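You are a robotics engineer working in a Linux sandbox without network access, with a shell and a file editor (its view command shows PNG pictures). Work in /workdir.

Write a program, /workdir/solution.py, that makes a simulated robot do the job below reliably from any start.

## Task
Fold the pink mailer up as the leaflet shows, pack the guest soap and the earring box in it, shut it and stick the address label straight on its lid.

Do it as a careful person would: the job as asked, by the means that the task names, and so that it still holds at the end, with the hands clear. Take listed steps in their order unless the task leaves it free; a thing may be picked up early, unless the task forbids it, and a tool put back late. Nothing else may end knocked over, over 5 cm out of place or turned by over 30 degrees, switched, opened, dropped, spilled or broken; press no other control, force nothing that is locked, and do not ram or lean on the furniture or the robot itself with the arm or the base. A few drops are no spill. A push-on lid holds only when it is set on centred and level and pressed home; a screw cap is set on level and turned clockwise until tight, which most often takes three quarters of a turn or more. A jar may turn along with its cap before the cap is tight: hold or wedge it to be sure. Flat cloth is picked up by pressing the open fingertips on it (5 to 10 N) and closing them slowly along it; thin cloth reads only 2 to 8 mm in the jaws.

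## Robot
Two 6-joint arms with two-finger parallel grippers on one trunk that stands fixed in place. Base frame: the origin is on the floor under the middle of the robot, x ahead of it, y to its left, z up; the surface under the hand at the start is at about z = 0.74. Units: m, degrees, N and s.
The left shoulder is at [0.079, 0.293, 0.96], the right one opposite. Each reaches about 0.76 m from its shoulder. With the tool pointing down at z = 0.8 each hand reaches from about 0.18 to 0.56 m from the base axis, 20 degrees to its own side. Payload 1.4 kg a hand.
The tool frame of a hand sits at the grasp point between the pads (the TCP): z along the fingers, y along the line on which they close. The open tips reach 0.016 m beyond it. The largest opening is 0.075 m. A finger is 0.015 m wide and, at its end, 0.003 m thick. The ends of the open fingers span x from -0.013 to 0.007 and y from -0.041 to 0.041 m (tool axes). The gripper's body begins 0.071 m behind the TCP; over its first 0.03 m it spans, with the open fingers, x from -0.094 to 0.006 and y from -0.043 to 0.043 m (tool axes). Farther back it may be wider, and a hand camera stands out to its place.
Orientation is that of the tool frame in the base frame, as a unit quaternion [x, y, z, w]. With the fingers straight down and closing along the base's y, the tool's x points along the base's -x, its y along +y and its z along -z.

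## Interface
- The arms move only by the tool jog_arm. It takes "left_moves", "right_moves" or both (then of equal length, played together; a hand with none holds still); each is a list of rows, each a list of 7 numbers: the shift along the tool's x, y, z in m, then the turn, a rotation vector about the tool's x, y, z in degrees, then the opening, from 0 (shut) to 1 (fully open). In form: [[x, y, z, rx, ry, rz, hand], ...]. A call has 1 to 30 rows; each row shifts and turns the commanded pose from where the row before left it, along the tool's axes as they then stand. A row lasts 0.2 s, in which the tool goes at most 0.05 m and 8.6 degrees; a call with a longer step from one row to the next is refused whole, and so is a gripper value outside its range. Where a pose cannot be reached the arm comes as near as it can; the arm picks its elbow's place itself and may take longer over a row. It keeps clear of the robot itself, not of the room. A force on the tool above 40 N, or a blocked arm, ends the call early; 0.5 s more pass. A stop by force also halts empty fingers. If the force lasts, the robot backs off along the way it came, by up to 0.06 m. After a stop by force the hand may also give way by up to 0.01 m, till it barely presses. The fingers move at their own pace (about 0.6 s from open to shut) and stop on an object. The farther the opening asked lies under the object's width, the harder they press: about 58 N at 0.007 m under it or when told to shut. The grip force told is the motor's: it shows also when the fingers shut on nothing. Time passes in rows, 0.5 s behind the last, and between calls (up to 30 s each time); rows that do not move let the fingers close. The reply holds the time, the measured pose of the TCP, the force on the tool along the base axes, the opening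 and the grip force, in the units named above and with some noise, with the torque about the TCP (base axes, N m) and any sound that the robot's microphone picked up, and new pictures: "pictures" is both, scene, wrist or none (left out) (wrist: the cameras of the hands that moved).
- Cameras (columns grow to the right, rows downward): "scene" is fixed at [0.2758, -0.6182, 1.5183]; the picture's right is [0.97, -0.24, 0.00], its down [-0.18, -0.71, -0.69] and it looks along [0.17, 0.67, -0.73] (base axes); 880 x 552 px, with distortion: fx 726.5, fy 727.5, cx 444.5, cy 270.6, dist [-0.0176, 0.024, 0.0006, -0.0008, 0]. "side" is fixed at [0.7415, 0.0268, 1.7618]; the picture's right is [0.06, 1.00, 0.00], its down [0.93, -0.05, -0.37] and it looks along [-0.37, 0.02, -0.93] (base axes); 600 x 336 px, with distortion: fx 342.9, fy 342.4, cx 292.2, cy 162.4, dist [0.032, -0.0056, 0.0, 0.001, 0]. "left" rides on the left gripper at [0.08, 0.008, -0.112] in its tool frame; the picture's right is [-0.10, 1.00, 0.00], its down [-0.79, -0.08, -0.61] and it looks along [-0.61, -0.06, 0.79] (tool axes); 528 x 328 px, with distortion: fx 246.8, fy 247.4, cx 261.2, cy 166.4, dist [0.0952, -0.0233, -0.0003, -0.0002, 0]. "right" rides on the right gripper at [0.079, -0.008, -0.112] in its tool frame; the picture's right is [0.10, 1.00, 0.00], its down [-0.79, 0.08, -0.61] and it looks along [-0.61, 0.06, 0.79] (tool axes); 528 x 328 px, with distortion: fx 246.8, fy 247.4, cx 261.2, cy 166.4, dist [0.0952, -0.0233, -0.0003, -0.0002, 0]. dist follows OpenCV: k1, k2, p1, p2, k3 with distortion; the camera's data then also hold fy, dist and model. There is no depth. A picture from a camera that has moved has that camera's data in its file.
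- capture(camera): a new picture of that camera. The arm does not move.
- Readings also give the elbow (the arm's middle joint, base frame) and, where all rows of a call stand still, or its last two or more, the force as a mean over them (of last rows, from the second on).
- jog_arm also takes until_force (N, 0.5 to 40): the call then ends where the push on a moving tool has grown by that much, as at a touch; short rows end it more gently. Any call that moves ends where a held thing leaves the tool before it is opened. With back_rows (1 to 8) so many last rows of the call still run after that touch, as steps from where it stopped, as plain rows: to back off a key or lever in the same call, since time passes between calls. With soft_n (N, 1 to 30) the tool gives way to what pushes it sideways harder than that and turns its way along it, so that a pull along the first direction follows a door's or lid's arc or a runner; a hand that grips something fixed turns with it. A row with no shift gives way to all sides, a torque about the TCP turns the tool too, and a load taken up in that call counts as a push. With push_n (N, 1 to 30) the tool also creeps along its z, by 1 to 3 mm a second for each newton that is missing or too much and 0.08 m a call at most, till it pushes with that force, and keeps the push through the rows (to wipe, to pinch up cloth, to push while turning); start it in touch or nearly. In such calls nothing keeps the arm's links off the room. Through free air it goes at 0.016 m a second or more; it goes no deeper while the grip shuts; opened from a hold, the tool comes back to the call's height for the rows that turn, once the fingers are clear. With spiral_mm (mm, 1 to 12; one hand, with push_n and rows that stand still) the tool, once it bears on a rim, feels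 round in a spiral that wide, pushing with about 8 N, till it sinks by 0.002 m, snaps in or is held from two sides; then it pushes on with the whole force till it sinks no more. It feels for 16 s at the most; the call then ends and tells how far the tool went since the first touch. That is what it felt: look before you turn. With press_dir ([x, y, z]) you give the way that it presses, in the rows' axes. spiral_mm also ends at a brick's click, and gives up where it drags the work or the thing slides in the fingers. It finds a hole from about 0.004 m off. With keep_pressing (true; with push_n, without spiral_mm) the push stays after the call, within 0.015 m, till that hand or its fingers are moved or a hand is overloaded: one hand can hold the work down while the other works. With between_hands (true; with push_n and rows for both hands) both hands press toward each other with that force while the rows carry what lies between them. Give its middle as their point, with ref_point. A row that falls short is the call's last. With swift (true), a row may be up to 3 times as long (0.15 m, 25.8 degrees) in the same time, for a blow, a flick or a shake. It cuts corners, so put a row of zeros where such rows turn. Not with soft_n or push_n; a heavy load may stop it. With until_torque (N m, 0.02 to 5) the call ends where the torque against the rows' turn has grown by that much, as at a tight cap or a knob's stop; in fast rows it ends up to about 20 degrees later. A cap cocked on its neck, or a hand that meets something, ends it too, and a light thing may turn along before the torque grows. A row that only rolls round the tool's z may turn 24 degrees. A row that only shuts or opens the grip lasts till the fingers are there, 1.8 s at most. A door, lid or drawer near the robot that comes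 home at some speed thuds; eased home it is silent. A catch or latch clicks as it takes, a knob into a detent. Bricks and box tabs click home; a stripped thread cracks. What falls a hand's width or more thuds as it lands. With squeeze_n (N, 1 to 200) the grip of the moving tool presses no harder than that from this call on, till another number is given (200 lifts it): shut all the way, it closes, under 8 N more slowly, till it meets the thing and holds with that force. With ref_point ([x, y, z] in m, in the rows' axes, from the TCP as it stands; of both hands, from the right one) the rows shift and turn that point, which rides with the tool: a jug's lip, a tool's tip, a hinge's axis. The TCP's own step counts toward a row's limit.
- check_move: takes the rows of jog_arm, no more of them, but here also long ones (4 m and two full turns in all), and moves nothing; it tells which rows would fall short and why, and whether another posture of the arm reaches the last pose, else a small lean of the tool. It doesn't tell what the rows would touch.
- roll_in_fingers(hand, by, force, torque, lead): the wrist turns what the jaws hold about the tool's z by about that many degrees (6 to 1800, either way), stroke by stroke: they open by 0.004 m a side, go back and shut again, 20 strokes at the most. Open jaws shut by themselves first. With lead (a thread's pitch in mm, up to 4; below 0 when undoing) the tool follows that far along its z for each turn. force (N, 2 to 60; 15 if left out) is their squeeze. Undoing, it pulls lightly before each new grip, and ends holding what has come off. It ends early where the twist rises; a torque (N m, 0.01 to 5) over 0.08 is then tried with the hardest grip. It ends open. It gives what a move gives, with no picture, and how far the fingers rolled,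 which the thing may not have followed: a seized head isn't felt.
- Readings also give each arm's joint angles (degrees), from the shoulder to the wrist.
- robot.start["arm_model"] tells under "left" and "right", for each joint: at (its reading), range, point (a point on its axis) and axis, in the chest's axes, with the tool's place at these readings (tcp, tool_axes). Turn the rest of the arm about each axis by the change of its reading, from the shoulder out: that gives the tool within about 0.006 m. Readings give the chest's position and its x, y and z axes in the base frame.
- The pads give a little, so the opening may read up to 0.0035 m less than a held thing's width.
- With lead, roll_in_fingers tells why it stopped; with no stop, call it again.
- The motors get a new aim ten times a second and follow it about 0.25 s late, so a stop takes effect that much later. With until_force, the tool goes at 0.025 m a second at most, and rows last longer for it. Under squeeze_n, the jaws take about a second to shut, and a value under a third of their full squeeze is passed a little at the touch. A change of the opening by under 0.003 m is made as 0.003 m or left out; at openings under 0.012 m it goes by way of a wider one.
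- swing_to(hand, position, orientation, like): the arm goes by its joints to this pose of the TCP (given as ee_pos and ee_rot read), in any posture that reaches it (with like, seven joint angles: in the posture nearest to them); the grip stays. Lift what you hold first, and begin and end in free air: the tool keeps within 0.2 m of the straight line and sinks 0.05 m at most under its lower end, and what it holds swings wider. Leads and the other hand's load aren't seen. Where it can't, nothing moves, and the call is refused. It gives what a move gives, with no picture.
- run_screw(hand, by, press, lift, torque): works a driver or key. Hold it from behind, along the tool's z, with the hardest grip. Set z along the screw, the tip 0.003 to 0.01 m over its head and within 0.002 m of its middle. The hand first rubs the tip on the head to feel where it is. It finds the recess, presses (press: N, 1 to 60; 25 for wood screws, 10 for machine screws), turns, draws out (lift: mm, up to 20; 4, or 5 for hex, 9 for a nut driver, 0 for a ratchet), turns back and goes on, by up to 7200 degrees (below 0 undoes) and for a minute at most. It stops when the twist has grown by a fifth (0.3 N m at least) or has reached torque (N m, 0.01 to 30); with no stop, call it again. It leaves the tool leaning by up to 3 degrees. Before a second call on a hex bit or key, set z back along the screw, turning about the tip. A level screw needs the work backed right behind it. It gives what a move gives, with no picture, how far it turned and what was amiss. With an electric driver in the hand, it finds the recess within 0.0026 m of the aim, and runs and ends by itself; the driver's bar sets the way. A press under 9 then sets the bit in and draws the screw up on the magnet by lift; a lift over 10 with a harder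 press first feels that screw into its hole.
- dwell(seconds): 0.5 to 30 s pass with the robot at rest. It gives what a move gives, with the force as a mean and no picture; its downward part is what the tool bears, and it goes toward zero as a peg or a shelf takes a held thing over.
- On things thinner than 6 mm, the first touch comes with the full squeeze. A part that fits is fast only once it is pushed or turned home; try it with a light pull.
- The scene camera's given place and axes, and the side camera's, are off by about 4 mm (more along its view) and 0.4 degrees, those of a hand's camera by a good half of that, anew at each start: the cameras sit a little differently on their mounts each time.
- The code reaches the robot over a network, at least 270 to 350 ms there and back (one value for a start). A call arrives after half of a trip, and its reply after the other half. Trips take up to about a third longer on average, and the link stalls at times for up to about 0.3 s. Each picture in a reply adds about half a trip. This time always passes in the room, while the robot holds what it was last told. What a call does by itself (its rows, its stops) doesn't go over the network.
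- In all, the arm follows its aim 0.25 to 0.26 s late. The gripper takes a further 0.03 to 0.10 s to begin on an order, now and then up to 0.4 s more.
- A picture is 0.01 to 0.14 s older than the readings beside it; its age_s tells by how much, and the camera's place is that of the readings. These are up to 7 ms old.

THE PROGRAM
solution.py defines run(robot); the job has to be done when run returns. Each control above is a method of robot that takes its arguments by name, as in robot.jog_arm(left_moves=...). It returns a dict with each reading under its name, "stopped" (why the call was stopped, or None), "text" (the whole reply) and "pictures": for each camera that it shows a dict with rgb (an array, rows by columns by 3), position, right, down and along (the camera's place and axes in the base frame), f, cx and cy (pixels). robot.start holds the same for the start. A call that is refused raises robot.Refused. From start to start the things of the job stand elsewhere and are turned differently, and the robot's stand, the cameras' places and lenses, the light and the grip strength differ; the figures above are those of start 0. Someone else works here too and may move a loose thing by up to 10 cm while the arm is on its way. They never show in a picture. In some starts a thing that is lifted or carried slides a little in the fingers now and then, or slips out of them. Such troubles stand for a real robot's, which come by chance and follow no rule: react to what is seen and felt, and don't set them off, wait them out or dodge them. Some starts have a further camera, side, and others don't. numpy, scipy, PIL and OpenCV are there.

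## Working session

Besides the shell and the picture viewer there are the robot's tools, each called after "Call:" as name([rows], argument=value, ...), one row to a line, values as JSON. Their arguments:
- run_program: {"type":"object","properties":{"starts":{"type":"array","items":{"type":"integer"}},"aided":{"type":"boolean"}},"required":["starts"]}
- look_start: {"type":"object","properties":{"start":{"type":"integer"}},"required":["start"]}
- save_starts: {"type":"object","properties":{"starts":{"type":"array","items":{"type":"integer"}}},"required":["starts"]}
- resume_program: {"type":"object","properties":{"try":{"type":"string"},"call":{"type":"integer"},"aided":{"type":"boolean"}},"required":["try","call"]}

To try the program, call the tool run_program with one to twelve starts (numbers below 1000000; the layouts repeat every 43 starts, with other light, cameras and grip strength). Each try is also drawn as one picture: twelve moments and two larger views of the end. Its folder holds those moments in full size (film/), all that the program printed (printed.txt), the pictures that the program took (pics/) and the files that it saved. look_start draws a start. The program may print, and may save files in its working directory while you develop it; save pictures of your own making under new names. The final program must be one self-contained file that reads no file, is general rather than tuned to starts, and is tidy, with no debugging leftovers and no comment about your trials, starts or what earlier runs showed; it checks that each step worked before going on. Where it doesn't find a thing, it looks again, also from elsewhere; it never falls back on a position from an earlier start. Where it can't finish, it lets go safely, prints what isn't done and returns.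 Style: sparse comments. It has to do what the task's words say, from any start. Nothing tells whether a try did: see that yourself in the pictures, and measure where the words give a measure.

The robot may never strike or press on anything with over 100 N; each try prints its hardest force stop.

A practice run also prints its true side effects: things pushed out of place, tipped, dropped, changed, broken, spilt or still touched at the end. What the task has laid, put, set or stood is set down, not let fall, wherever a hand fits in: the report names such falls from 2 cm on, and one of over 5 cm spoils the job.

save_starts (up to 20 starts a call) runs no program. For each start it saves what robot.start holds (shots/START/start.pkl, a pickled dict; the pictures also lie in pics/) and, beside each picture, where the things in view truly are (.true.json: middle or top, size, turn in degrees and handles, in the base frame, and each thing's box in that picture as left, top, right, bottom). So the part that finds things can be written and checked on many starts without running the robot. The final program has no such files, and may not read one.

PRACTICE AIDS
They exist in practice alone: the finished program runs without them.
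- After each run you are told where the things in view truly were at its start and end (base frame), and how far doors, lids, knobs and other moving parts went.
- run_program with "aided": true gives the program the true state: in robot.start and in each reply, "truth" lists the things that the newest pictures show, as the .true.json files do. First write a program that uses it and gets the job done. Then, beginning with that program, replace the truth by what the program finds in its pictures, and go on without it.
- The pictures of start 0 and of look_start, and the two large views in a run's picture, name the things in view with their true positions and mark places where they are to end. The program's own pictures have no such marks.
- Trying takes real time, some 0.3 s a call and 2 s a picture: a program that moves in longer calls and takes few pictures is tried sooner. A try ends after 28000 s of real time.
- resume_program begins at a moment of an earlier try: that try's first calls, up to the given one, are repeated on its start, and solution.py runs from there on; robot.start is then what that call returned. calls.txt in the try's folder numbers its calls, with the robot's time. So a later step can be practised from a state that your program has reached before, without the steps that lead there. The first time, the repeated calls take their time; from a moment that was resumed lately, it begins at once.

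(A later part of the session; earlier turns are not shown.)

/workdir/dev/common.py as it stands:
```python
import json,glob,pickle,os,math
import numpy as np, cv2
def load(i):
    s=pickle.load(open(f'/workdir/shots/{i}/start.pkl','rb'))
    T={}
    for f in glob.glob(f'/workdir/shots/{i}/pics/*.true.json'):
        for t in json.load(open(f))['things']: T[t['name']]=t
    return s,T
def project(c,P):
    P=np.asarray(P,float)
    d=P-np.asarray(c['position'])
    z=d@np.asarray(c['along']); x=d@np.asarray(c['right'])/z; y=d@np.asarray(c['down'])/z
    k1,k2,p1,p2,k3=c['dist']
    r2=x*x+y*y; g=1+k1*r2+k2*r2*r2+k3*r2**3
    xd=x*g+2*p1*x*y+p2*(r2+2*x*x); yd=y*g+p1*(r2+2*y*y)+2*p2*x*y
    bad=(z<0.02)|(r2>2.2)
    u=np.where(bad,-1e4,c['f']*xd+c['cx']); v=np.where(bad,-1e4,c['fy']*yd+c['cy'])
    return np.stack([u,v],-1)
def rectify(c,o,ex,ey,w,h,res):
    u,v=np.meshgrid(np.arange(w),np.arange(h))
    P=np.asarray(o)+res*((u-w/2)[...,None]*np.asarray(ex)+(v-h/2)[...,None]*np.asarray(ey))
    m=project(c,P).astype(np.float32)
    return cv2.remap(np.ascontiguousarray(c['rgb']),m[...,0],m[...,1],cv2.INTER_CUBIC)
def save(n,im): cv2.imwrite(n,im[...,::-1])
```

```bash
cd /workdir; cat dev/sol_hybrid.py; cat dev/harness.py; ls runs | grep -E '^06[4-7]' | tr '\n' ' '; cat /tmp/st.py | head -40
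```

```text
import sys; sys.path.insert(0,'/workdir/dev')
from first import *
class J(Dev,Job): FORCE=('shut','label'); HELP=False
def run(robot): runjob(robot,J,script)
"dev only: logging proxy, offline stand-in, clearance model"
import sys,os,time,pickle,glob,traceback; sys.path.insert(0,'/workdir/dev')
from core import *
import common
np.set_printoptions(suppress=True,precision=1,linewidth=220)
AB={'front wall':'front','back wall':'back','lid':'lid','tuck flap':'tuck'}
for h in HANDS:
    for a,b in (('front ear','front ear'),('back ear','back ear'),('lid wing','wing'),('outer wall','wall'),('wall top','top'),('inner wall','inner')): AB[f'{h} {a}']=f'{h} {b}'
short=lambda n:(''.join(w[0] for w in n.split()).upper()+('g' if 'wing' in n else '')) if ' ' in n else n[0].upper()
def startno():
    m=re.search(r'start(\d+)',os.getcwd()); return int(m.group(1)) if m else 20
def truth_of(r):
    A={};M=None;O={}
    for t in r.get('truth') or []:
        n=t['name']
        if n=='pink mailer': M=t
        elif n.startswith('pink mailer ') and 'now' in t: A[AB.get(n[12:],n[12:])]=t['now']
        else: O[n]=t
    return M,A,O
def capsules(arm,q,gap):
    T,P,ax=arm.chain(q); C=[]; g=gap/2
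    t=lambda *p:at(T,p)
    for s in (1,-1):
        C+=[('tip',t(-1,s*(g+2),12),t(-8,s*(g+4),-12),4),('finger',t(-8,s*(g+5),-15),t(-15,s*(g+10),-62),13),('finger',t(-18,s*(g+4),-15),t(-62,s*(g+8),-66),10)]
        C+=[('body',t(-16,s*24,-93),t(-72,s*24,-93),24)]
    C+=[('cam',t(80,0,-112),t(88,0,-124),20),('stalk',t(0,0,-125),t(80,0,-122),8),('motor',t(-43,0,-115),P[5],33),('j5',P[5],P[4],36),('j4',P[4],P[3],38),('fore',P[3],P[2],36),('upper',P[2],P[1],40)]
    return C
def segd(a,b,c,d):
    s=np.linspace(0,1,12)[:,None]; P=a+(b-a)*s; e=d-c; u=np.clip((P-c)@e/(e@e+1e-9),0,1); return np.linalg.norm(P-c-u[:,None]*e,axis=1).min()
def clearance(arms,q,gap):
    L,R=[capsules(arms[h],q[h],gap[h]) for h in HANDS]
    A,B=[np.array([[c[1],c[2]] for c in C]) for C in (L,R)]; ra,rb=[np.array([c[3] for c in C]) for C in (L,R)]
    P=A[:,None,:1]+(A[:,None,1:]-A[:,None,:1])*np.linspace(0,1,12)[:,None]; c=B[None,:,:1]; e=B[None,:,1:]-c
    u=np.clip(((P-c)*e).sum(-1,keepdims=True)/((e*e).sum(-1,keepdims=True)+1e-9),0,1); D=np.linalg.norm(P-c-u*e,axis=-1).min(-1)-ra[:,None]-rb
    lk=np.array([c[0] in('j4','j5','fore','motor') for c in L]); D=D-10*(lk[:,None]&lk)
    i,k=np.unravel_index(D.argmin(),D.shape); best=(round(D[i,k]),L[i][0],R[k][0])
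    for h in HANDS: best=min(best,(round(arms[h].room(q[h]))+25,h,'BASE'))
    return best
def room_gap(arms,q,gap,j):
    best=(999,'','')
    if getattr(j,'feeder',None) is None or any(f.name=='take_label' for f in traceback.extract_stack()): return best
    for h in HANDS:
        for n,a,b,r in capsules(arms[h],q[h],gap[h]):
            if h=='left' and n in('upper','fore'): continue
            P=a+(b-a)*np.linspace(0,1,8)[:,None]; Fp=at(inv(j.feeder),P); L=at(inv(j.leaflet),P)
            d=np.linalg.norm(np.maximum(abs(Fp-(0,41,0))-(60,68,75),0),axis=1).min()-r
            best=min(best,(round(d)+12,h+n,'FEEDER'))
            d=np.linalg.norm(np.maximum(np.c_[abs(L[:,0])-200,(0.35*L[:,2]-L[:,1])/1.06,L[:,2]-290],0),axis=1).min()-r
            best=min(best,(round(d)+12,h+n,'LEAF'))
    return best
class Proxy:
    def __init__(s,robot,n0=0):
        s.rb=robot; s.start=robot.start; s.Refused=robot.Refused; s.n=n0; s.log=[]; s.f=open('log.txt','w'); s.job=None; s.t0=time.time(); s.M=None; s.A={}; s.O=truth_of(robot.start)[2]; s.seen={}; s.last=robot.start; s.states={}; s.fresh={}; s.force=False; s.sights=[]
        s.log.append(dict(robot.start,n=n0,tag='start',M=None))
    def say(s,*a): print(*a,file=s.f,flush=True)
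    def __getattr__(s,name):
        def call(**k):
            s.snap()
            strip=s.force and name=='jog_arm' and k.get('pictures')=='none'
            if strip: k['pictures']='wrist'
            r=getattr(s.rb,name)(**k); s.n+=1
            if name!='capture': s.fresh={}
            s.fresh.update({t['name']:t for t in r.get('truth') or []})
            s.note(name,r,k); r=dict(r); r['pictures']={} if strip else dict(r.get('pictures') or {}); return r
        return call
    def snap(s):
        j=s.job
        if j is not None:
            try: s.states[s.n]=pickle.dumps({k:v for k,v in j.__dict__.items() if k not in('robot','reply')})
            except Exception as e: pass
    def note(s,name,r,k):
        st=[f for f in traceback.extract_stack() if not f.filename.endswith('harness.py') and f.name not in('play','move','<module>','run','<lambda>','view','_run_code','_run_module_code','run_path','_run_module_as_main')]
        tag=f'{st[-1].name}:{st[-1].lineno}' if st else ''
        if 'left_ee_pos' in r: s.last=r
        M,A,O=truth_of(r); s.A.update(A); j=s.job; out=[f"{s.n} {s.last['clock']:.0f}s {tag}"]; Mj=getattr(j,'M',None)
        if j is not None and Mj is not None and name!='capture':
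            keep=j.reply; j.reply=s.last
            for h in HANDS:
                if h+'_moves' in k or name!='jog_arm':
                    out.append(f"{h[0]}{at(inv(Mj)@j.tool(h),TIP)} F{np.round(Mj[:3,:3].T@np.array(s.last[h+'_contact_force'])).astype(int)} w{j.width(h):.1f}")
            j.reply=keep
        if M is not None and Mj is not None:
            d=inv(Mj)@flat_pose(1000*M['centre'][0],1000*M['centre'][1],M['yaw']); out.append(f"M({d[0,3]:.0f},{d[1,3]:.0f},{yaw_of(d):.0f}"+(f",t{M['tilt']})" if M['tilt'] else ')'))
        s.O.update(O)
        for n,t in O.items():
            if n in('guest soap','earring box','address label','label feeder') and Mj is not None:
                d=inv(Mj)@getattr(j,'bias',np.eye(4))@pose(1000*np.array(t['centre']),rot(Z*t['yaw'])); w=f"{n.split()[-1]}({d[0,3]:.0f},{d[1,3]:.0f},{d[2,3]:.0f},{yaw_of(d):.0f},t{t['tilt']})"
                key=(tuple(np.round(t['centre'],3)),round(t['yaw']),t['tilt'])
                if s.seen.setdefault(n,key)!=key: out.append(w); s.seen[n]=key
        out.append(' '.join(f"{short(n)}={v:.0f}" for n,v in sorted(A.items())))
        if r.get('stopped'): out.append('STOP '+r['stopped'][11:75])
        for key,v in r.items():
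            if 'reach' in key or 'heard' in key or 'sound' in key or 'hits' in key or 'microphone' in key: out.append(f'!! {key[:22]}: {str(v)[:150]}')
        s.say(*out); s.log.append(dict({**s.last,'pictures':{}},**r,n=s.n,tag=tag,M=Mj,wall=time.time()-s.t0,kw=k,A=dict(s.A)))
    def close(s):
        s.snap(); s.say('wall',round(time.time()-s.t0)); pickle.dump(s.log,open('log.pkl','wb')); pickle.dump(s.states,open('states.pkl','wb')); pickle.dump(s.sights,open('sights.pkl','wb'))
def runjob(robot,cls,script,resume=None):
    p=Proxy(robot,resume[1] if resume else 0)
    if resume:
        j=cls.__new__(cls); j.__dict__.update(pickle.loads(pickle.load(open(f'/workdir/runs/{resume[0]}/states.pkl','rb'))[resume[1]])); j.robot=p; j.reply=robot.start
        if 'left_ee_pos' not in j.reply: j.reply=p.last=[e for e in pickle.load(open(f'/workdir/runs/{resume[0]}/log.pkl','rb')) if e['n']==resume[1]][0]
    else: j=cls(p)
    p.job=j
    if isinstance(robot,Fake): robot.proxy=p
    try: script(j)
    except Exception:
        p.say(traceback.format_exc()[-900:])
        if isinstance(robot,Fake): traceback.print_exc()
    p.close()
class Fake:
    "arms follow the rows exactly; reports reach and arm-arm clearance"
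    class Refused(Exception): pass
    worst=(999,); warn=24
    def __init__(s,start,resume=None):
        st,T=common.load(start%43); s.start=dict(st); s.pics=st['pictures']; rig=Rig(s); s.arms=rig.arms; s.T=dict(rig.aim); s.n=0
        if resume:
            s.start=dict([e for e in pickle.load(open(f'/workdir/runs/{resume[0]}/log.pkl','rb')) if e['n']==resume[1]][0]); s.n=resume[1]
            S=pickle.loads(pickle.load(open(f'/workdir/runs/{resume[0]}/states.pkl','rb'))[resume[1]]); s.T=dict(S['aim']); s.arms=S['arms']
        s.r={k:v for k,v in s.start.items() if k.startswith(HANDS) and 'reach' not in k}; s.r.update(clock=0,pictures={},stopped=None); s.trace=[]
    def jog_arm(s,**k):
        r=dict(s.r); s.n+=1; n=max(len(k.get(h+'_moves',[])) for h in HANDS); q={h:np.array(r[h+'_joint angles'])[Arm.JOINTS] for h in HANDS}; worst=(999,); assert 0<n<=30
        for i in range(n):
            for h in HANDS:
                if h+'_moves' not in k: continue
                row=np.array(k[h+'_moves'][i]); assert np.linalg.norm(row[:3])<=0.05 and (np.linalg.norm(row[3:6])<=8.6),row
                s.T[h]=s.T[h]@nudge(row[:6]*[1000,1000,1000,1,1,1]); r[h+'_width']=row[6]*0.075
                try: q[h]=s.arms[h].joints_for(s.T[h],q[h],-0.3) if not s.arms[h].error.any() else s.arms[h].solve(s.T[h],q[h])
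                except Unreachable: print('SHORT',s.n,i,h,q[h])
            gap={h:r[h+'_width']*1000 for h in HANDS}; worst=min(worst,clearance(s.arms,q,gap)+(i,),room_gap(s.arms,q,gap,getattr(getattr(s,'proxy',None),'job',None))+(i,)); s.trace.append((s.n,dict(q),gap))
        s.worst=min(s.worst,worst)
        if worst[0]<s.warn: print("call",getattr(getattr(s,"proxy",None),"n",s.n-1)+1,'clearance',worst)
        for h in HANDS: r[h+'_joint angles']=np.insert(q[h],2,0); r[h+'_ee_pos']=s.T[h][:3,3]/1000; r[h+'_ee_rot']=Rotation.from_matrix(s.T[h][:3,:3]).as_quat()
        r['clock']+=0.2*n+0.9; s.r=r; return r
    def capture(s,camera): return {'pictures':{camera:s.pics.get(camera,s.pics['scene'])}}
    def dwell(s,seconds): return s.r
    def swing_to(s,**k): return s.r
064_start218 065_start218 066_start259 066_start260 066_start261 066_start266 066_start267 066_start268 066_start272 066_start274 066_start276 066_start281 066_start288 066_start292 067_start110 067_start274 067_start276 067_start292 067_start58 067_start73 import sys; sys.path.insert(0,'/workdir/dev')
from first import *
def load(run,n):
    L={e['n']:e for e in pickle.load(open(f'/workdir/runs/{run}/log.pkl','rb'))}
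    j=Job.__new__(Job); j.__dict__.update(pickle.loads(pickle.load(open(f'/workdir/runs/{run}/states.pkl','rb'))[n])); j.reply=L[n]; j.robot=None
    return j
```

```bash
cd /workdir; grep -n "^def \|^class \|    def " dev/core.py; sed -n '/^def find_block/,/^def [a-z_]*(/p' dev/core.py
```

```text
22:class Trouble(Exception):
26:class Unreachable(Trouble):
30:class Blocked(Trouble):
34:def vec(*v):
38:def unit(v):
42:def sin(a):
46:def cos(a):
50:def wrap(a, period=360.0):
54:def rot(v):
58:def rotvec(R):
62:def pose(p=(0, 0, 0), R=None):
70:def inv(T):
74:def at(T, P):
78:def about(point, v):
83:def nudge(x):
87:def offset(T):
91:def blend(A, B, s):
96:def flat_pose(x, y, yaw):
100:def yaw_of(T):
104:def climb(score, P, steps, turn):
116:def carried(T):
127:def make_panels():
128:    def mirrored(half):
131:    def strip(a, b, ya, yb):
159:def panel_poses(angles):
167:def panel_rim(shape, step=4.0, trim=3.0):
176:def blank_outline():
182:def make_atlas():
189:def lineage(name):
203:def panel_frames(M, angles):
207:def eyes(frames):
213:def depths(frames, panels, rays):
222:def first_hit(frames, rays):
238:class View:
241:    def __init__(self, picture, tint=CARD_TINT):
256:    def colour(self, kind):
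275:    def marks(self, kind):
280:    def covered(self, corners):
284:    def pixels(self, P):
295:    def project(self, P):
298:    def sample(self, image, u):
301:    def from_above(self, image, grid):
305:    def edges(self, T, rim, reach, image, shown):
323:    def fit(self, T, rim, reaches, spread, fingers=False):
341:def trial_angles(name):
347:class Sight:
350:    def __init__(self, view, spread):
362:    def covered(self, frames):
365:    def edges(self, frames, reach):
403:class Tracker:
406:    def __init__(self, sights, M, angles, loose):
414:    def frames(self):
417:    def hinges(self, frames):
421:    def refine(self, reaches):
454:    def score(self, M, angles, edges=True):
463:    def search(self, starts):
468:    def rethink(self, name):
479:    def follow(self, unsure):
492:def finger_rim():
507:class Arm:
511:    def __init__(self, model, chest):
521:    def chain(self, q):
529:    def forward(self, q):
532:    def guess(self, T):
539:    def solve(self, T, near=None):
551:    def joints_for(self, T, near=None, margin=0.5):
558:    def joints_near(self, T, near, tip):
560:        def miss(q):
573:    def room(self, q):
580:    def hull(self, q):
588:    def strain(self, q, force, tip, moment):
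593:    def truly(self, q, reading):
597:class Calibration:
600:    def __init__(self, arms):
605:    def new_place(self, M, spread):
609:    def add_fingers(self, hand, view, reading):
616:    def add(self, hand, q, given, T, info):
622:    def solve(self):
664:def table_grid(centre, half, cell, height):
670:def rectangle(x, y):
674:def evidence(view, kind, grid, height=0):
680:def match(seen, grid, shapes, yaws, border=20):
699:def find_block(views, kind, size, base, centre, half, yaws=range(0, 180, 10)):
709:    def overlap(P):
719:def table_edge(views):
727:def match_blank(view, grid, yaws):
733:def facing(point, body):
740:def leaning(*tilts):
745:def placed(M, p, R, tip=TIP):
749:class Rig:
750:    def __init__(self, robot):
763:    def reading(self, hand):
767:    def joints(self, hand):
770:    def width(self, hand):
773:    def tool(self, hand):
776:    def command(self, hand, T, force=(0, 0, 0), tip=TIP, moment=(0, 0, 0)):
784:    def reaches(self, hand, *poses, room=5, margin=3, elbow=0):
796:    def balls(self, hand, T):
799:    def apart(self, left, right):
804:    def eased(self, hand, T, most=40):
814:    def plumb(self, hand, T):
821:    def play(self, paths, gaps=None, rest=0, pictures="none", load=None, **options):
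861:    def settle(self):
873:    def line(self, hand, commands, step=35.0, turn=8.0, start=None):
882:    def route(self, hand, poses, step=35.0, turn=8.0, start=None):
885:    def swing(self, hand, T, start=None):
903:    def rise(self, hand, height, step=30.0):
912:    def cross(self, hand, T, height, step=30.0, start=None):
918:    def view(self, camera):
924:    def balance(self, camera, M):
934:    def look(self, camera):
941:    def camera(self, hand, view):
def find_block(views, kind, size, base, centre, half, yaws=range(0, 180, 10)):
    """The score and pose of a block of that kind and size, standing at height base within half of centre."""
    grid, shape = table_grid(centre, half + 50, 4, base), rectangle(size[0] / 2, size[1] / 2)
    seen = np.array([evidence(view, kind, grid, size[2]) for view in views])
    seen = np.clip((seen + 0.5 * (seen > 0)).sum(0), -1, 1)
    seen[(grid[..., 0] > FAR) | (grid[..., 0] < NEAR)] = -1
    score, P = match(seen, grid, [shape], yaws, 10)
    corners = [(x, y, base + z) for x, y in shape for z in (0, size[2])]
    views = [(view, view.marks(kind)) for view in views if np.nan_to_num(view.sample(view.marks(kind), view.project(at(P, [Z * (base + size[2])])))) > 0]

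    def overlap(P):
        total = 0
        for view, marks in views:
            outline = cv2.convexHull(np.round(16 * view.project(at(P, corners))).astype(np.int32))
            total += marks[cv2.fillConvexPoly(np.zeros(marks.shape, np.uint8), outline, 1, shift=4) > 0].sum()
        return total

    return score, climb(overlap, P, (3, 1.5, 0.7), 1.5)


def table_edge(views):
```

```bash
cd /workdir; cat dev/first.py; for r in runs/066_* runs/067_*; do echo -n "$r "; grep -o "label([^)]*)" $r/log.txt | tail -1 | tr '\n' ' '; grep -o " M([^)]*)" $r/log.txt | tail -1; done
```

```text
"dev top level: dry runs, and hybrid runs in which vision is logged against the truth"
import job,warnings; warnings.simplefilter("ignore")
from job import *
from harness import *
RNG=np.random.default_rng(int(os.environ['PERTURB'])*1000+int(sys.argv[1])) if os.environ.get('PERTURB') else None
fake=lambda j:isinstance(j.robot.rb,Fake)
TRUE={'label':'address label'}
def true_state(t,A):
    c=1000*np.array(t['centre']); A=dict(A)
    rock=t['tilt'] if t['tilt']>2 and c[2]>743.5 else 0; A['base']=rock
    if 'back' in A: A['back']-=rock
    return flat_pose(c[0],c[1],t['yaw'])@pose((0,-51.5*(1-cos(rock)),0)),A
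class Dev:
    bias=np.eye(4); HELP=True
    def note(j,e):
        j.robot.say('TROUBLE',str(e)[:110],[f'{x.name}:{x.lineno}' for x in traceback.extract_tb(e.__traceback__)][1:5]); return e
    def truth(j,n):
        n=TRUE.get(n,n); t=j.robot.O.get(n) or common.load(startno()%43)[1][n]
        return j.bias@flat_pose(1000*t['centre'][0],1000*t['centre'][1],t['yaw'])@pose(R=rot(Z*90*(n=='guest soap')))
    def calibrate(j):
        ok=super().calibrate()
        if fake(j):
            if RNG:
                for h in HANDS: j.arms[h].error=RNG.normal(0,1,6)*(0.7,0.7,0.7,3,1.5,2)
            return True
        t=j.robot.fresh.get('pink mailer')
        if t: j.bias=j.M@inv(true_state(t,{})[0]); j.robot.say('   calibrated',ok,'bias',offset(inv(true_state(t,{})[0])@j.M)[[0,1,2,5]],*[j.arms[h].error for h in HANDS])
        return ok
    def locate(j,*unsure,free=False):
        if fake(j):
            j.loose|=set(unsure)
            if RNG and free and j.work is not None:
                moved=not np.allclose(j.M,getattr(j,'lastM',j.M)); d=RNG.normal(0,1,3)*((9,9,3) if moved else (3.5,3.5,1.3))
                j.lastM=j.M=j.M@flat_pose(*d)@pose(-TABLE*Z)
            return
        before=dict(j.angles); t0=time.process_time(); err=None
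        j.share=0
        try: j.share=super().locate(*unsure,free=free)
        except Trouble as e: err=e
        p=j.robot; t=p.fresh.get('pink mailer'); out=f"   see{'F' if free else ''} {j.share:.2f} {time.process_time()-t0:.1f}s"
        A=truth_of({'truth':p.fresh.values()})[1]
        if t:
            M,A=true_state(t,A); M=j.bias@M; d=offset(inv(M)@j.M)[[0,1,5]]; out+=f' {np.round(d).astype(int)}'
            if j.HELP and (np.hypot(*d[:2])>9 or abs(d[2])>5): j.M=M; out+=' HELPED'; err=None
        else: A.pop('back',0)
        for n,a in A.items():
            e=j.angles[n]-a
            if abs(e)>(4 if n in('back','lid','front') else 8):
                out+=f" {short(n) if n!='base' else 'R'}:{j.angles[n]:.0f}/{a:.0f}"
                if j.HELP and abs(e)>20 and (n in unsure or free and n in j.loose) and n!='base' and 'top' not in n and 'inner' not in n: j.angles[n]=a; out+='HELPED'
        p.say(out); p.sights.append(dict(n=p.n,before=before,unsure=unsure,free=free,M=j.M,angles=dict(j.angles)))
        if err: raise err
    def seek(j,name,views,guess=None):
        if fake(j): return j.truth(name)
        return super().seek(name,views,guess)
    def inside(j,name):
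        d=(inv(j.M)@(j.things[name] if fake(j) else j.truth(name)))[:2,3]; true=tuple(d) if (abs(d)<(70,36)).all() else None
        if fake(j): return true
        r=super().inside(name)
        if j.HELP and (bool(r)!=bool(true) or r and np.linalg.norm(d-r)>9): j.robot.say('   inside HELPED',r,true); j.things[name]=turned_like(j.truth(name),j.M,name); return true
        return r
    def label_fit(j):
        if fake(j): return (0,0,0)
        r=super().label_fit(); j.robot.say('   label fit',r and np.array(r),'true',offset(inv(j.M@LABEL_PLACE)@turned_like(j.truth('label'),j.M,'label'))[[0,1,5]]); return r
def spy(j):
    old=job.find_block
    def find(views,kind,size,base,centre,half,*a):
        if fake(j): return 0.9,(j.feeder if kind=='label' else j.things[kind])
        s,P=old(views,kind,size,base,centre,half,*a); T=j.truth(kind)
        j.robot.say(f'   find {kind.split()[-1]} {s:.2f}',np.round(offset(inv(T)@turned_like(P,T,kind))[[0,1,5]]).astype(int)); return s,P
    job.find_block=find
def faked(cls):
    "in dry runs the ops are taken to work"
    cls.sight=lambda *a,**k:True; cls.balance=lambda *a:0; cls.look=lambda j,h:View(j.robot.start['pictures']['scene'])
    cls.on_feeder=lambda *a:0; cls.holds=lambda *a:1; cls.chase=lambda *a:0; cls.lag=lambda *a:0
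    Stroke.rebase=lambda s,t=0:s; Stroke.stay=lambda s:0; Stroke.touched=lambda s,h:0; Stroke.reached=lambda s:s.p
    def wide(n,w):
        old=getattr(cls,n)
        def g(j,*a):
            j.width=lambda h:w(*a)
            try: return old(j,*a)
            finally: j.__dict__.pop('width',None)
        g.__name__=n; setattr(cls,n,g)
    wide('put',lambda n,*a:SIZES[n][0]); wide('fold_wing',lambda *a:6); wide('shut_lid',lambda *a:30)
    ot=cls.take_label
    def tl(j,*R):
        Stroke.reached=lambda s:s.p+12*Z*(s.force[2]>8)
        try: return ot(j,*R)
        finally: Stroke.reached=lambda s:s.p
    cls.take_label=tl
    op=cls.pin_wall
    def pw(j,h):
        Stroke.reached=lambda s:s.p+5*Z
        try: return op(j,h)
        finally: Stroke.reached=lambda s:s.p
    cls.pin_wall=pw
    oh=cls.haul
    def haul(j,g,*S):
        keep=[(s.p,s.R) for s in S]; oh(j,g,*S)
        for s,k in zip(S,keep): s.p,s.R=k
    cls.haul=haul
    ol=cls.lock_side
    def lock(j,st,*a): ol(j,st,*a); j.locked.add(st.hand)
    cls.lock_side=lock
    of=cls.fold_front
    def ff(j,h): of(j,h); j.angles.update(base=15,back=0)
    ff.__name__='fold_front'; cls.fold_front=ff
STAGES=['prepare','arrange','make_creases','make_walls','fill','shut','label']
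def script(j,frm=0,to=7):
    if fake(j) and not hasattr(type(j),'isfaked'): faked(type(j)); type(j).isfaked=1
    spy(j)
    fails=0
    for n in STAGES[frm:to]:
        j.robot.force=n in getattr(j,'FORCE',())
        while True:
            try:
                if fails and j.feeder is not None: j.clear(*j.loose)
                getattr(j,n)(); break
            except Trouble as e:
                j.note(e); j.robot.say('## FAILED',n); fails+=1
                if fails>1: return j.give_up()
        j.robot.say('##','labelled' if n=='label' else n,f"{j.reply['clock']:.0f}s",j.M[:2,3],round(yaw_of(j.M)),*([j.edge,j.leaflet[:2,3]] if n=='prepare' else [j.work[:2,3]] if n=='arrange' else []))
runs/066_start259 label(23,0,62,2,t3)  M(16,-5,-2)
runs/066_start260 label(23,2,62,1,t3)  M(-0,4,-0)
runs/066_start261 label(23,-2,62,-0,t3)  M(-1,14,1)
runs/066_start266 label(22,-14,61,-3,t3)  M(12,14,-0)
runs/066_start267 label(21,-1,61,-0,t3)  M(12,5,-1)
runs/066_start268 label(23,-4,62,-0,t3)  M(-3,5,1)
runs/066_start272 label(21,2,62,0,t3)  M(2,9,1)
runs/066_start274  M(6,-5,-1)
runs/066_start276 label(20,8,63,2,t3)  M(-11,1,1)
runs/066_start281 label(21,0,61,0,t3)  M(-2,-0,-1)
runs/066_start288 label(23,-1,61,-1,t3)  M(13,-6,-3)
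runs/066_start292 label(23,5,61,-1,t3)  M(11,3,-1)
runs/067_start110 label(-2,-198,119,-95,t24)  M(3,-0,-0)
runs/067_start274 label(258,-183,119,-31,t57)  M(7,-7,-2)
runs/067_start276 label(418,91,116,-31,t44)  M(-9,-1,2)
runs/067_start292 label(-279,-85,118,-169,t58)  M(-5,-7,-1)
runs/067_start58 label(160,-409,120,-18,t42)  M(7,19,1)
runs/067_start73 label(243,297,119,76,t49)  M(1,6,-1)
```

```bash
cd /workdir; cp dev/job.py dev/job_ctx27a.py; cp dev/core.py dev/core_ctx27a.py; cp dev/sol_hybrid.py solution.py
```

```text
(no output)
```

Call:
run_program(starts=[348,349,350,351,354,355,356,357,358,361,363,365], aided=true)

```text
start 348: the program ran to its end; ended at 734 s after 233 calls; force stops 0; side effects: none; picture: runs/069_start348/film.png
truly, at the start (base frame, m): pink mailer middle [0.468, 0.057, 0.741], turned -105.0 degrees; guest soap middle [0.55, 0.389, 0.749], turned 145.0 degrees; pink mailer inside top [0.472, 0.056, 0.743], turned -105.0 degrees; earring box middle [0.404, 0.296, 0.749], turned -113.0 degrees; address label middle [0.543, -0.255, 0.815], turned -104.0 degrees; pink mailer right front ear middle [0.362, -0.031, 0.741], turned to -0.0 degrees (shut 90.0, open 0.0); pink mailer right wall top middle [0.429, -0.095, 0.741], turned to -0.0 degrees (shut 90.0, open 0.0); pink mailer right inner wall middle [0.42, -0.127, 0.741], turned to -0.0 degrees (shut 90.0, open 0.0); pink mailer right outer wall middle [0.437, -0.063, 0.741], turned to -0.0 degrees (shut 90.0, open 0.0); pink mailer front wall middle [0.389, 0.078, 0.741], turned to 0.0 degrees (shut 90.0, open 0.0); pink mailer right back ear middle [0.518, -0.072, 0.741], turned to 0.0 degrees (shut 90.0, open 0.0); pink mailer left front ear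 middle [0.418, 0.186, 0.741], turned to -0.0 degrees (shut 90.0, open 0.0); pink mailer back wall middle [0.548, 0.037, 0.741], turned to -0.0 degrees (shut 90.0, open 0.0); pink mailer right lid wing middle [0.599, -0.084, 0.741], turned to 0.0 degrees (shut 90.0, open 0.0); pink mailer left outer wall middle [0.499, 0.177, 0.741], turned to -0.0 degrees (shut 90.0, open 0.0); pink mailer left wall top middle [0.508, 0.21, 0.741], turned to -0.0 degrees (shut 90.0, open 0.0)
truly, at the end (base frame, m): pink mailer middle [0.449, 0.04, 0.741], turned -89.0 degrees; guest soap middle [0.44, 0.078, 0.752], turned -178.0 degrees; pink mailer inside top [0.453, 0.04, 0.743], turned -89.0 degrees; earring box middle [0.444, 0.014, 0.752], turned -91.0 degrees; address label middle [0.448, 0.015, 0.802], turned -89.0 degrees; pink mailer left wall top middle [0.448, 0.13, 0.803], turned to 81.8 degrees (shut 90.0, open 0.0); pink mailer right wall top middle [0.45, -0.05, 0.802], turned to 93.5 degrees (shut 90.0, open 0.0); pink mailer right front ear middle [0.42, -0.05, 0.771], turned to 89.6 degrees (shut 90.0, open 0.0); pink mailer left outer wall middle [0.448, 0.134, 0.772], turned to 89.6 degrees (shut 90.0, open 0.0); pink mailer left inner wall middle [0.448, 0.127, 0.774], turned to 97.5 degrees (shut 90.0, open 0.0); pink mailer left lid wing middle [0.449, 0.118, 0.778], turned to 102.0 degrees (shut 90.0, open 0.0); pink mailer right outer wall middle [0.45, -0.053, 0.772], turned to 89.6 degrees (shut 90.0, open 0.0); pink mailer right inner wall middle [0.45, -0.046, 0.772], turned to 85.8 degrees (shut 90.0, open 0.0); pink mailer right lid wing middle [0.451, -0.037, 0.778], turned to 103.2 degrees (shut 90.0, open 0.0); pink mailer left back ear middle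 [0.476, 0.131, 0.77], turned to 89.5 degrees (shut 90.0, open 0.0); pink mailer right back ear middle [0.478, -0.05, 0.77], turned to 89.5 degrees (shut 90.0, open 0.0)
truly, parts that move: pink mailer right front ear turns from 90 (shut) to 0 (open) degrees: -0 at the start, -40.3 to 172 on the way, 89.6 at the end; pink mailer right wall top turns from 90 (shut) to 0 (open) degrees: -0 at the start, -0.1 to 99 on the way, 93.5 at the end; pink mailer right inner wall turns from 90 (shut) to 0 (open) degrees: -0 at the start, -0 to 111.3 on the way, 85.8 at the end; pink mailer right outer wall turns from 90 (shut) to 0 (open) degrees: -0 at the start, -0 to 90.4 on the way, 89.6 at the end; pink mailer front wall turns from 90 (shut) to 0 (open) degrees: 0 at the start, 0 to 149.8 on the way, 89.3 at the end; pink mailer right back ear turns from 90 (shut) to 0 (open) degrees: 0 at the start, 0 to 172 on the way, 89.5 at the end; pink mailer left front ear turns from 90 (shut) to 0 (open) degrees: -0 at the start, -40.3 to 172 on the way, 89.6 at the end; pink mailer back wall turns from 90 (shut) to 0 (open) degrees: -0 at the start, -0 to 92.7 on the way, 91.2 at the end

start 349: the program ran to its end; ended at 746 s after 236 calls; force stops 0; side effects: none; picture: runs/069_start349/film.png
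truly, at the start (base frame, m): pink mailer middle [0.338, 0.148, 0.741], turned -45.0 degrees; guest soap middle [0.392, 0.49, 0.749], turned 5.0 degrees; pink mailer inside top [0.341, 0.151, 0.743], turned -45.0 degrees; earring box middle [0.482, 0.453, 0.749], turned 119.0 degrees; address label middle [0.526, -0.151, 0.815], turned -92.0 degrees; pink mailer front wall middle [0.28, 0.09, 0.741], turned to 0.0 degrees (shut 90.0, open 0.0); pink mailer right front ear middle [0.361, 0.012, 0.741], turned to -0.0 degrees (shut 90.0, open 0.0); pink mailer right outer wall middle [0.426, 0.061, 0.741], turned to -0.0 degrees (shut 90.0, open 0.0); pink mailer left front ear middle [0.201, 0.17, 0.741], turned to -0.0 degrees (shut 90.0, open 0.0); pink mailer right wall top middle [0.45, 0.037, 0.741], turned to -0.0 degrees (shut 90.0, open 0.0); pink mailer left back ear middle [0.314, 0.285, 0.741], turned to 0.0 degrees (shut 90.0, open 0.0); pink mailer left outer wall middle [0.25, 0.235, 0.741], turned to -0.0 degrees (shut 90.0, open 0.0); pink mailer left wall top middle [0.225, 0.259, 0.741], turned to -0.0 degrees (shut 90.0, open 0.0); pink mailer left inner wall middle [0.202, 0.282, 0.741], turned to -0.0 degrees (shut 90.0, open 0.0); pink mailer right inner wall middle [0.474, 0.014, 0.741], turned to -0.0 degrees (shut 90.0, open 0.0); pink mailer left lid wing middle [0.378, 0.337, 0.741], turned to 0.0 degrees (shut 90.0, open 0.0)
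truly, at the end (base frame, m): pink mailer middle [0.456, 0.089, 0.741], turned -89.0 degrees; guest soap middle [0.456, 0.128, 0.752], turned 0.0 degrees; pink mailer inside top [0.46, 0.089, 0.743], turned -89.0 degrees; earring box middle [0.454, 0.064, 0.752], turned 179.0 degrees; address label middle [0.457, 0.069, 0.802], turned -89.0 degrees; pink mailer right wall top middle [0.457, -0.002, 0.802], turned to 93.3 degrees (shut 90.0, open 0.0); pink mailer left wall top middle [0.456, 0.179, 0.803], turned to 80.3 degrees (shut 90.0, open 0.0); pink mailer right front ear middle [0.428, -0.002, 0.771], turned to 89.4 degrees (shut 90.0, open 0.0); pink mailer left front ear middle [0.426, 0.178, 0.771], turned to 89.5 degrees (shut 90.0, open 0.0); pink mailer right outer wall middle [0.457, -0.005, 0.772], turned to 89.6 degrees (shut 90.0, open 0.0); pink mailer left outer wall middle [0.455, 0.182, 0.772], turned to 89.6 degrees (shut 90.0, open 0.0); pink mailer right inner wall middle [0.457, 0.002, 0.772], turned to 86.0 degrees (shut 90.0, open 0.0); pink mailer left inner wall middle [0.456, 0.175, 0.774], turned to 98.9 degrees (shut 90.0, open 0.0); pink mailer right lid wing middle [0.458, 0.012, 0.778], turned to 103.2 degrees (shut 90.0, open 0.0); pink mailer left lid wing middle [0.457, 0.166, 0.778], turned to 102.2 degrees (shut 90.0, open 0.0); pink mailer right back ear middle [0.486, -0.001, 0.77], turned to 89.5 degrees (shut 90.0, open 0.0)
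truly, parts that move: pink mailer front wall turns from 90 (shut) to 0 (open) degrees: 0 at the start, 0 to 150.8 on the way, 89.3 at the end; pink mailer right front ear turns from 90 (shut) to 0 (open) degrees: -0 at the start, -44.1 to 172 on the way, 89.4 at the end; pink mailer right outer wall turns from 90 (shut) to 0 (open) degrees: -0 at the start, -0 to 90.5 on the way, 89.6 at the end; pink mailer left front ear turns from 90 (shut) to 0 (open) degrees: -0 at the start, -44.1 to 172 on the way, 89.5 at the end; pink mailer right wall top turns from 90 (shut) to 0 (open) degrees: -0 at the start, -0.1 to 98.1 on the way, 93.3 at the end; pink mailer left back ear turns from 90 (shut) to 0 (open) degrees: 0 at the start, 0 to 172 on the way, 89.5 at the end; pink mailer left outer wall turns from 90 (shut) to 0 (open) degrees: -0 at the start, -0 to 90.4 on the way, 89.6 at the end; pink mailer left wall top turns from 90 (shut) to 0 (open) degrees: -0 at the start, -0.1 to 92 on the way, 80.3 at the end

start 350: the program ran to its end; ended at 796 s after 260 calls; force stops 1, the hardest at 40 N; side effects: none; picture: runs/069_start350/film.png
truly, at the start (base frame, m): pink mailer middle [0.46, 0.02, 0.741], turned -66.0 degrees; guest soap middle [0.545, 0.398, 0.749], turned 137.0 degrees; pink mailer inside top [0.464, 0.021, 0.743], turned -66.0 degrees; earring box middle [0.434, 0.327, 0.749], turned -9.0 degrees; address label middle [0.409, -0.36, 0.815], turned -68.0 degrees; pink mailer right front ear middle [0.432, -0.116, 0.741], turned to -0.0 degrees (shut 90.0, open 0.0); pink mailer front wall middle [0.385, -0.014, 0.741], turned to 0.0 degrees (shut 90.0, open 0.0); pink mailer right outer wall middle [0.51,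 -0.094, 0.741], turned to -0.0 degrees (shut 90.0, open 0.0); pink mailer left front ear middle [0.341, 0.09, 0.741], turned to -0.0 degrees (shut 90.0, open 0.0); pink mailer right wall top middle [0.524, -0.125, 0.741], turned to -0.0 degrees (shut 90.0, open 0.0); pink mailer right inner wall middle [0.537, -0.155, 0.741], turned to -0.0 degrees (shut 90.0, open 0.0); label feeder middle [0.456, -0.342, 0.777], turned -68.0 degrees; pink mailer left outer wall middle [0.41, 0.133, 0.741], turned to -0.0 degrees (shut 90.0, open 0.0); pink mailer right back ear middle [0.579, -0.051, 0.741], turned to 0.0 degrees (shut 90.0, open 0.0); pink mailer back wall middle [0.535, 0.053, 0.741], turned to -0.0 degrees (shut 90.0, open 0.0); pink mailer left wall top middle [0.396, 0.164, 0.741], turned to -0.0 degrees (shut 90.0, open 0.0)
truly, at the end (base frame, m): pink mailer middle [0.414, 0.012, 0.741], turned -40.0 degrees; guest soap middle [0.385, 0.037, 0.752], turned -130.0 degrees; pink mailer inside top [0.416, 0.015, 0.743], turned -40.0 degrees; earring box middle [0.434, -0.002, 0.752], turned 49.0 degrees; address label middle [0.425, -0.003, 0.802], turned -40.0 degrees; pink mailer left wall top middle [0.344, 0.069, 0.803], turned to 79.0 degrees (shut 90.0, open 0.0); pink mailer left back ear middle [0.362, 0.091, 0.77], turned to 89.5 degrees (shut 90.0, open 0.0); pink mailer left outer wall middle [0.342, 0.071, 0.772], turned to 89.6 degrees (shut 90.0, open 0.0); pink mailer left lid wing middle [0.355, 0.062, 0.778], turned to 101.9 degrees (shut 90.0, open 0.0); pink mailer left inner wall middle [0.347, 0.067, 0.774], turned to 100.2 degrees (shut 90.0, open 0.0); pink mailer front wall middle [0.381, -0.028, 0.772], turned to 89.2 degrees (shut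 90.0, open 0.0); pink mailer left front ear middle [0.326, 0.047, 0.771], turned to 89.6 degrees (shut 90.0, open 0.0); pink mailer tuck flap middle [0.382, -0.026, 0.771], turned to 88.1 degrees (shut 90.0, open 0.0); pink mailer right front ear middle [0.464, -0.068, 0.771], turned to 89.5 degrees (shut 90.0, open 0.0); pink mailer right wall top middle [0.483, -0.046, 0.802], turned to 93.3 degrees (shut 90.0, open 0.0); pink mailer lid middle [0.414, 0.012, 0.8], turned to 91.5 degrees (shut 90.0, open 0.0)
truly, parts that move: pink mailer right front ear turns from 90 (shut) to 0 (open) degrees: -0 at the start, -50.3 to 172 on the way, 89.5 at the end; pink mailer front wall turns from 90 (shut) to 0 (open) degrees: 0 at the start, 0 to 152.5 on the way, 89.2 at the end; pink mailer right outer wall turns from 90 (shut) to 0 (open) degrees: -0 at the start, -0 to 90.5 on the way, 89.6 at the end; pink mailer left front ear turns from 90 (shut) to 0 (open) degrees: -0 at the start, -50.3 to 172 on the way, 89.6 at the end; pink mailer right wall top turns from 90 (shut) to 0 (open) degrees: -0 at the start, -0.1 to 99.1 on the way, 93.3 at the end; pink mailer right inner wall turns from 90 (shut) to 0 (open) degrees: -0 at the start, -0 to 109.5 on the way, 86.1 at the end; pink mailer left outer wall turns from 90 (shut) to 0 (open) degrees: -0 at the start, -0 to 90.4 on the way, 89.6 at the end; pink mailer right back ear turns from 90 (shut) to 0 (open) degrees: 0 at the start, -0.1 to 172 on the way, 89.5 at the end

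start 351: the program ran to its end; ended at 839 s after 268 calls; force stops 0; side effects: none; picture: runs/069_start351/film.png
truly, at the start (base frame, m): pink mailer middle [0.439, 0.033, 0.741], turned 141.0 degrees; guest soap middle [0.363, 0.273, 0.749], turned 34.0 degrees; pink mailer inside top [0.436, 0.03, 0.743], turned 141.0 degrees; earring box middle [0.466, 0.284, 0.749], turned 28.0 degrees; address label middle [0.463, -0.277, 0.815], turned -122.0 degrees; pink mailer right inner wall middle [0.291, 0.154, 0.741], turned to -0.0 degrees (shut 90.0, open 0.0); pink mailer right wall top middle [0.317, 0.133, 0.741], turned to -0.0 degrees (shut 90.0, open 0.0); pink mailer tuck flap middle [0.288, -0.152, 0.741], turned to -0.0 degrees (shut 90.0, open 0.0); pink mailer right outer wall middle [0.343, 0.112, 0.741], turned to -0.0 degrees (shut 90.0, open 0.0); pink mailer right lid wing middle [0.255, -0.026, 0.741], turned to 0.0 degrees (shut 90.0, open 0.0); pink mailer lid middle [0.336, -0.093, 0.741], turned to -0.0 degrees (shut 90.0, open 0.0); pink mailer right front ear middle [0.403, 0.167, 0.741], turned to -0.0 degrees (shut 90.0, open 0.0); pink mailer right back ear middle [0.301, 0.042, 0.741], turned to 0.0 degrees (shut 90.0, open 0.0); pink mailer back wall middle [0.387, -0.03, 0.741], turned to -0.0 degrees (shut 90.0, open 0.0); pink mailer left lid wing middle [0.417, -0.159, 0.741], turned to 0.0 degrees (shut 90.0, open 0.0); pink mailer front wall middle [0.491, 0.096, 0.741], turned to 0.0 degrees (shut 90.0, open 0.0)
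truly, at the end (base frame, m): pink mailer middle [0.429, 0.037, 0.741], turned -96.0 degrees; guest soap middle [0.427, 0.073, 0.752], turned -5.0 degrees; pink mailer inside top [0.433, 0.037, 0.743], turned -96.0 degrees; earring box middle [0.42, 0.013, 0.752], turned 84.0 degrees; address label middle [0.42, 0.013, 0.802], turned -96.0 degrees; pink mailer right wall top middle [0.419, -0.052, 0.802], turned to 93.6 degrees (shut 90.0, open 0.0); pink mailer left wall top middle [0.438, 0.127, 0.803], turned to 81.6 degrees (shut 90.0, open 0.0); pink mailer right front ear middle [0.39, -0.049, 0.771], turned to 89.4 degrees (shut 90.0, open 0.0); pink mailer right outer wall middle [0.419, -0.056, 0.772], turned to 89.6 degrees (shut 90.0, open 0.0); pink mailer left front ear middle [0.409, 0.13, 0.771], turned to 89.5 degrees (shut 90.0, open 0.0); pink mailer right inner wall middle [0.42, -0.049, 0.772], turned to 85.7 degrees (shut 90.0, open 0.0); pink mailer right lid wing middle [0.422, -0.039, 0.778], turned to 103.2 degrees (shut 90.0, open 0.0); pink mailer left outer wall middle [0.438, 0.13, 0.772], turned to 89.6 degrees (shut 90.0, open 0.0); pink mailer left inner wall middle [0.438, 0.123, 0.774], turned to 97.7 degrees (shut 90.0, open 0.0); pink mailer left lid wing middle [0.438, 0.114, 0.778], turned to 102.2 degrees (shut 90.0, open 0.0); pink mailer left back ear middle [0.466, 0.124, 0.77], turned to 89.5 degrees (shut 90.0, open 0.0)
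truly, parts that move: pink mailer right inner wall turns from 90 (shut) to 0 (open) degrees: -0 at the start, -0 to 109.5 on the way, 85.7 at the end; pink mailer right wall top turns from 90 (shut) to 0 (open) degrees: -0 at the start, -0.1 to 99.2 on the way, 93.6 at the end; pink mailer tuck flap turns from 90 (shut) to 0 (open) degrees: -0 at the start, -0 to 120.2 on the way, 88.1 at the end; pink mailer right outer wall turns from 90 (shut) to 0 (open) degrees: -0 at the start, -0 to 90.5 on the way, 89.6 at the end; pink mailer right lid wing turns from 90 (shut) to 0 (open) degrees: 0 at the start, -1.4 to 172 on the way, 103.2 at the end; pink mailer lid turns from 90 (shut) to 0 (open) degrees: -0 at the start, -2.7 to 91.5 on the way, 91.5 at the end; pink mailer right front ear turns from 90 (shut) to 0 (open) degrees: -0 at the start, -35.6 to 172 on the way, 89.4 at the end; pink mailer right back ear turns from 90 (shut) to 0 (open) degrees: 0 at the start, 0 to 172 on the way, 89.5 at the end

start 354: the program ran to its end; ended at 797 s after 248 calls; force stops 0; side effects: none; picture: runs/069_start354/film.png
truly, at the start (base frame, m): pink mailer middle [0.408, -0.054, 0.741], turned -53.0 degrees; guest soap middle [0.553, 0.208, 0.749], turned -162.0 degrees; pink mailer inside top [0.412, -0.052, 0.743], turned -53.0 degrees; earring box middle [0.47, 0.346, 0.749], turned 92.0 degrees; address label middle [0.471, -0.454, 0.815], turned -63.0 degrees; pink mailer front wall middle [0.343, -0.103, 0.741], turned to 0.0 degrees (shut 90.0, open 0.0); pink mailer left inner wall middle [0.294, 0.099, 0.741], turned to -0.0 degrees (shut 90.0, open 0.0); pink mailer left wall top middle [0.314, 0.072, 0.741], turned to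 -0.0 degrees (shut 90.0, open 0.0); pink mailer left front ear middle [0.276, -0.012, 0.741], turned to -0.0 degrees (shut 90.0, open 0.0); pink mailer right front ear middle [0.411, -0.192, 0.741], turned to -0.0 degrees (shut 90.0, open 0.0); pink mailer left outer wall middle [0.334, 0.045, 0.741], turned to -0.0 degrees (shut 90.0, open 0.0); pink mailer left back ear middle [0.405, 0.084, 0.741], turned to 0.0 degrees (shut 90.0, open 0.0); pink mailer right outer wall middle [0.483, -0.153, 0.741], turned to -0.0 degrees (shut 90.0, open 0.0); pink mailer left lid wing middle [0.476, 0.127, 0.741], turned to 0.0 degrees (shut 90.0, open 0.0); pink mailer back wall middle [0.474, -0.005, 0.741], turned to -0.0 degrees (shut 90.0, open 0.0); pink mailer right wall top middle [0.503, -0.18, 0.741], turned to -0.0 degrees (shut 90.0, open 0.0)
truly, at the end (base frame, m): pink mailer middle [0.415, 0.014, 0.741], turned -22.0 degrees; guest soap middle [0.379, 0.023, 0.752], turned -112.0 degrees; pink mailer inside top [0.417, 0.018, 0.743], turned -22.0 degrees; earring box middle [0.44, 0.002, 0.752], turned 158.0 degrees; address label middle [0.433, 0.007, 0.802], turned -22.0 degrees; pink mailer left wall top middle [0.332, 0.048, 0.803], turned to 81.7 degrees (shut 90.0, open 0.0); pink mailer left back ear middle [0.343, 0.075, 0.77], turned to 89.5 degrees (shut 90.0, open 0.0); pink mailer front wall middle [0.396, -0.034, 0.772], turned to 89.2 degrees (shut 90.0, open 0.0); pink mailer left lid wing middle [0.344, 0.045, 0.778], turned to 102.2 degrees (shut 90.0, open 0.0); pink mailer tuck flap middle [0.397, -0.031, 0.771], turned to 88.1 degrees (shut 90.0, open 0.0); pink mailer left outer wall middle [0.329, 0.05, 0.772], turned to 89.6 degrees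 (shut 90.0, open 0.0); pink mailer left inner wall middle [0.335, 0.047, 0.774], turned to 97.6 degrees (shut 90.0, open 0.0); pink mailer back wall middle [0.435, 0.061, 0.772], turned to 91.2 degrees (shut 90.0, open 0.0); pink mailer lid middle [0.415, 0.014, 0.8], turned to 91.5 degrees (shut 90.0, open 0.0); pink mailer left front ear middle [0.321, 0.021, 0.771], turned to 89.5 degrees (shut 90.0, open 0.0); pink mailer right wall top middle [0.499, -0.02, 0.803], turned to 82.9 degrees (shut 90.0, open 0.0)
truly, parts that move: pink mailer front wall turns from 90 (shut) to 0 (open) degrees: 0 at the start, 0 to 151 on the way, 89.2 at the end; pink mailer left inner wall turns from 90 (shut) to 0 (open) degrees: -0 at the start, -0 to 111.9 on the way, 97.6 at the end; pink mailer left wall top turns from 90 (shut) to 0 (open) degrees: -0 at the start, -0.1 to 98.4 on the way, 81.7 at the end; pink mailer left front ear turns from 90 (shut) to 0 (open) degrees: -0 at the start, -44.8 to 172 on the way, 89.5 at the end; pink mailer right front ear turns from 90 (shut) to 0 (open) degrees: -0 at the start, -44.8 to 172 on the way, 89.5 at the end; pink mailer left outer wall turns from 90 (shut) to 0 (open) degrees: -0 at the start, -0 to 90.4 on the way, 89.6 at the end; pink mailer left back ear turns from 90 (shut) to 0 (open) degrees: 0 at the start, 0 to 172 on the way, 89.5 at the end; pink mailer right outer wall turns from 90 (shut) to 0 (open) degrees: -0 at the start, -0 to 90.5 on the way, 89.6 at the end

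start 355: the program ran to its end; ended at 771 s after 247 calls; force stops 0; side effects: none; picture: runs/069_start355/film.png
truly, at the start (base frame, m): pink mailer middle [0.503, 0.05, 0.741], turned -139.0 degrees; guest soap middle [0.452, 0.371, 0.749], turned -133.0 degrees; pink mailer inside top [0.505, 0.047, 0.743], turned -139.0 degrees; earring box middle [0.503, 0.276, 0.749], turned -112.0 degrees; address label middle [0.579, -0.393, 0.815], turned -94.0 degrees; pink mailer right inner wall middle [0.358, -0.074, 0.741], turned to -0.0 degrees (shut 90.0, open 0.0); pink mailer right wall top middle [0.383, -0.052, 0.741], turned to -0.0 degrees (shut 90.0, open 0.0); pink mailer front wall middle [0.449, 0.113, 0.741], turned to 0.0 degrees (shut 90.0, open 0.0); pink mailer right outer wall middle [0.408, -0.03, 0.741], turned to -0.0 degrees (shut 90.0, open 0.0); pink mailer right front ear middle [0.365, 0.038, 0.741], turned to -0.0 degrees (shut 90.0, open 0.0); pink mailer right back ear middle [0.47, -0.084, 0.741], turned to 0.0 degrees (shut 90.0, open 0.0); pink mailer left front ear middle [0.536, 0.185, 0.741], turned to -0.0 degrees (shut 90.0, open 0.0); pink mailer right lid wing middle [0.529, -0.141, 0.741], turned to 0.0 degrees (shut 90.0, open 0.0); pink mailer left outer wall middle [0.597, 0.131, 0.741], turned to -0.0 degrees (shut 90.0, open 0.0); pink mailer back wall middle [0.556, -0.012, 0.741], turned to -0.0 degrees (shut 90.0, open 0.0); pink mailer left wall top middle [0.622, 0.153, 0.741], turned to -0.0 degrees (shut 90.0, open 0.0)
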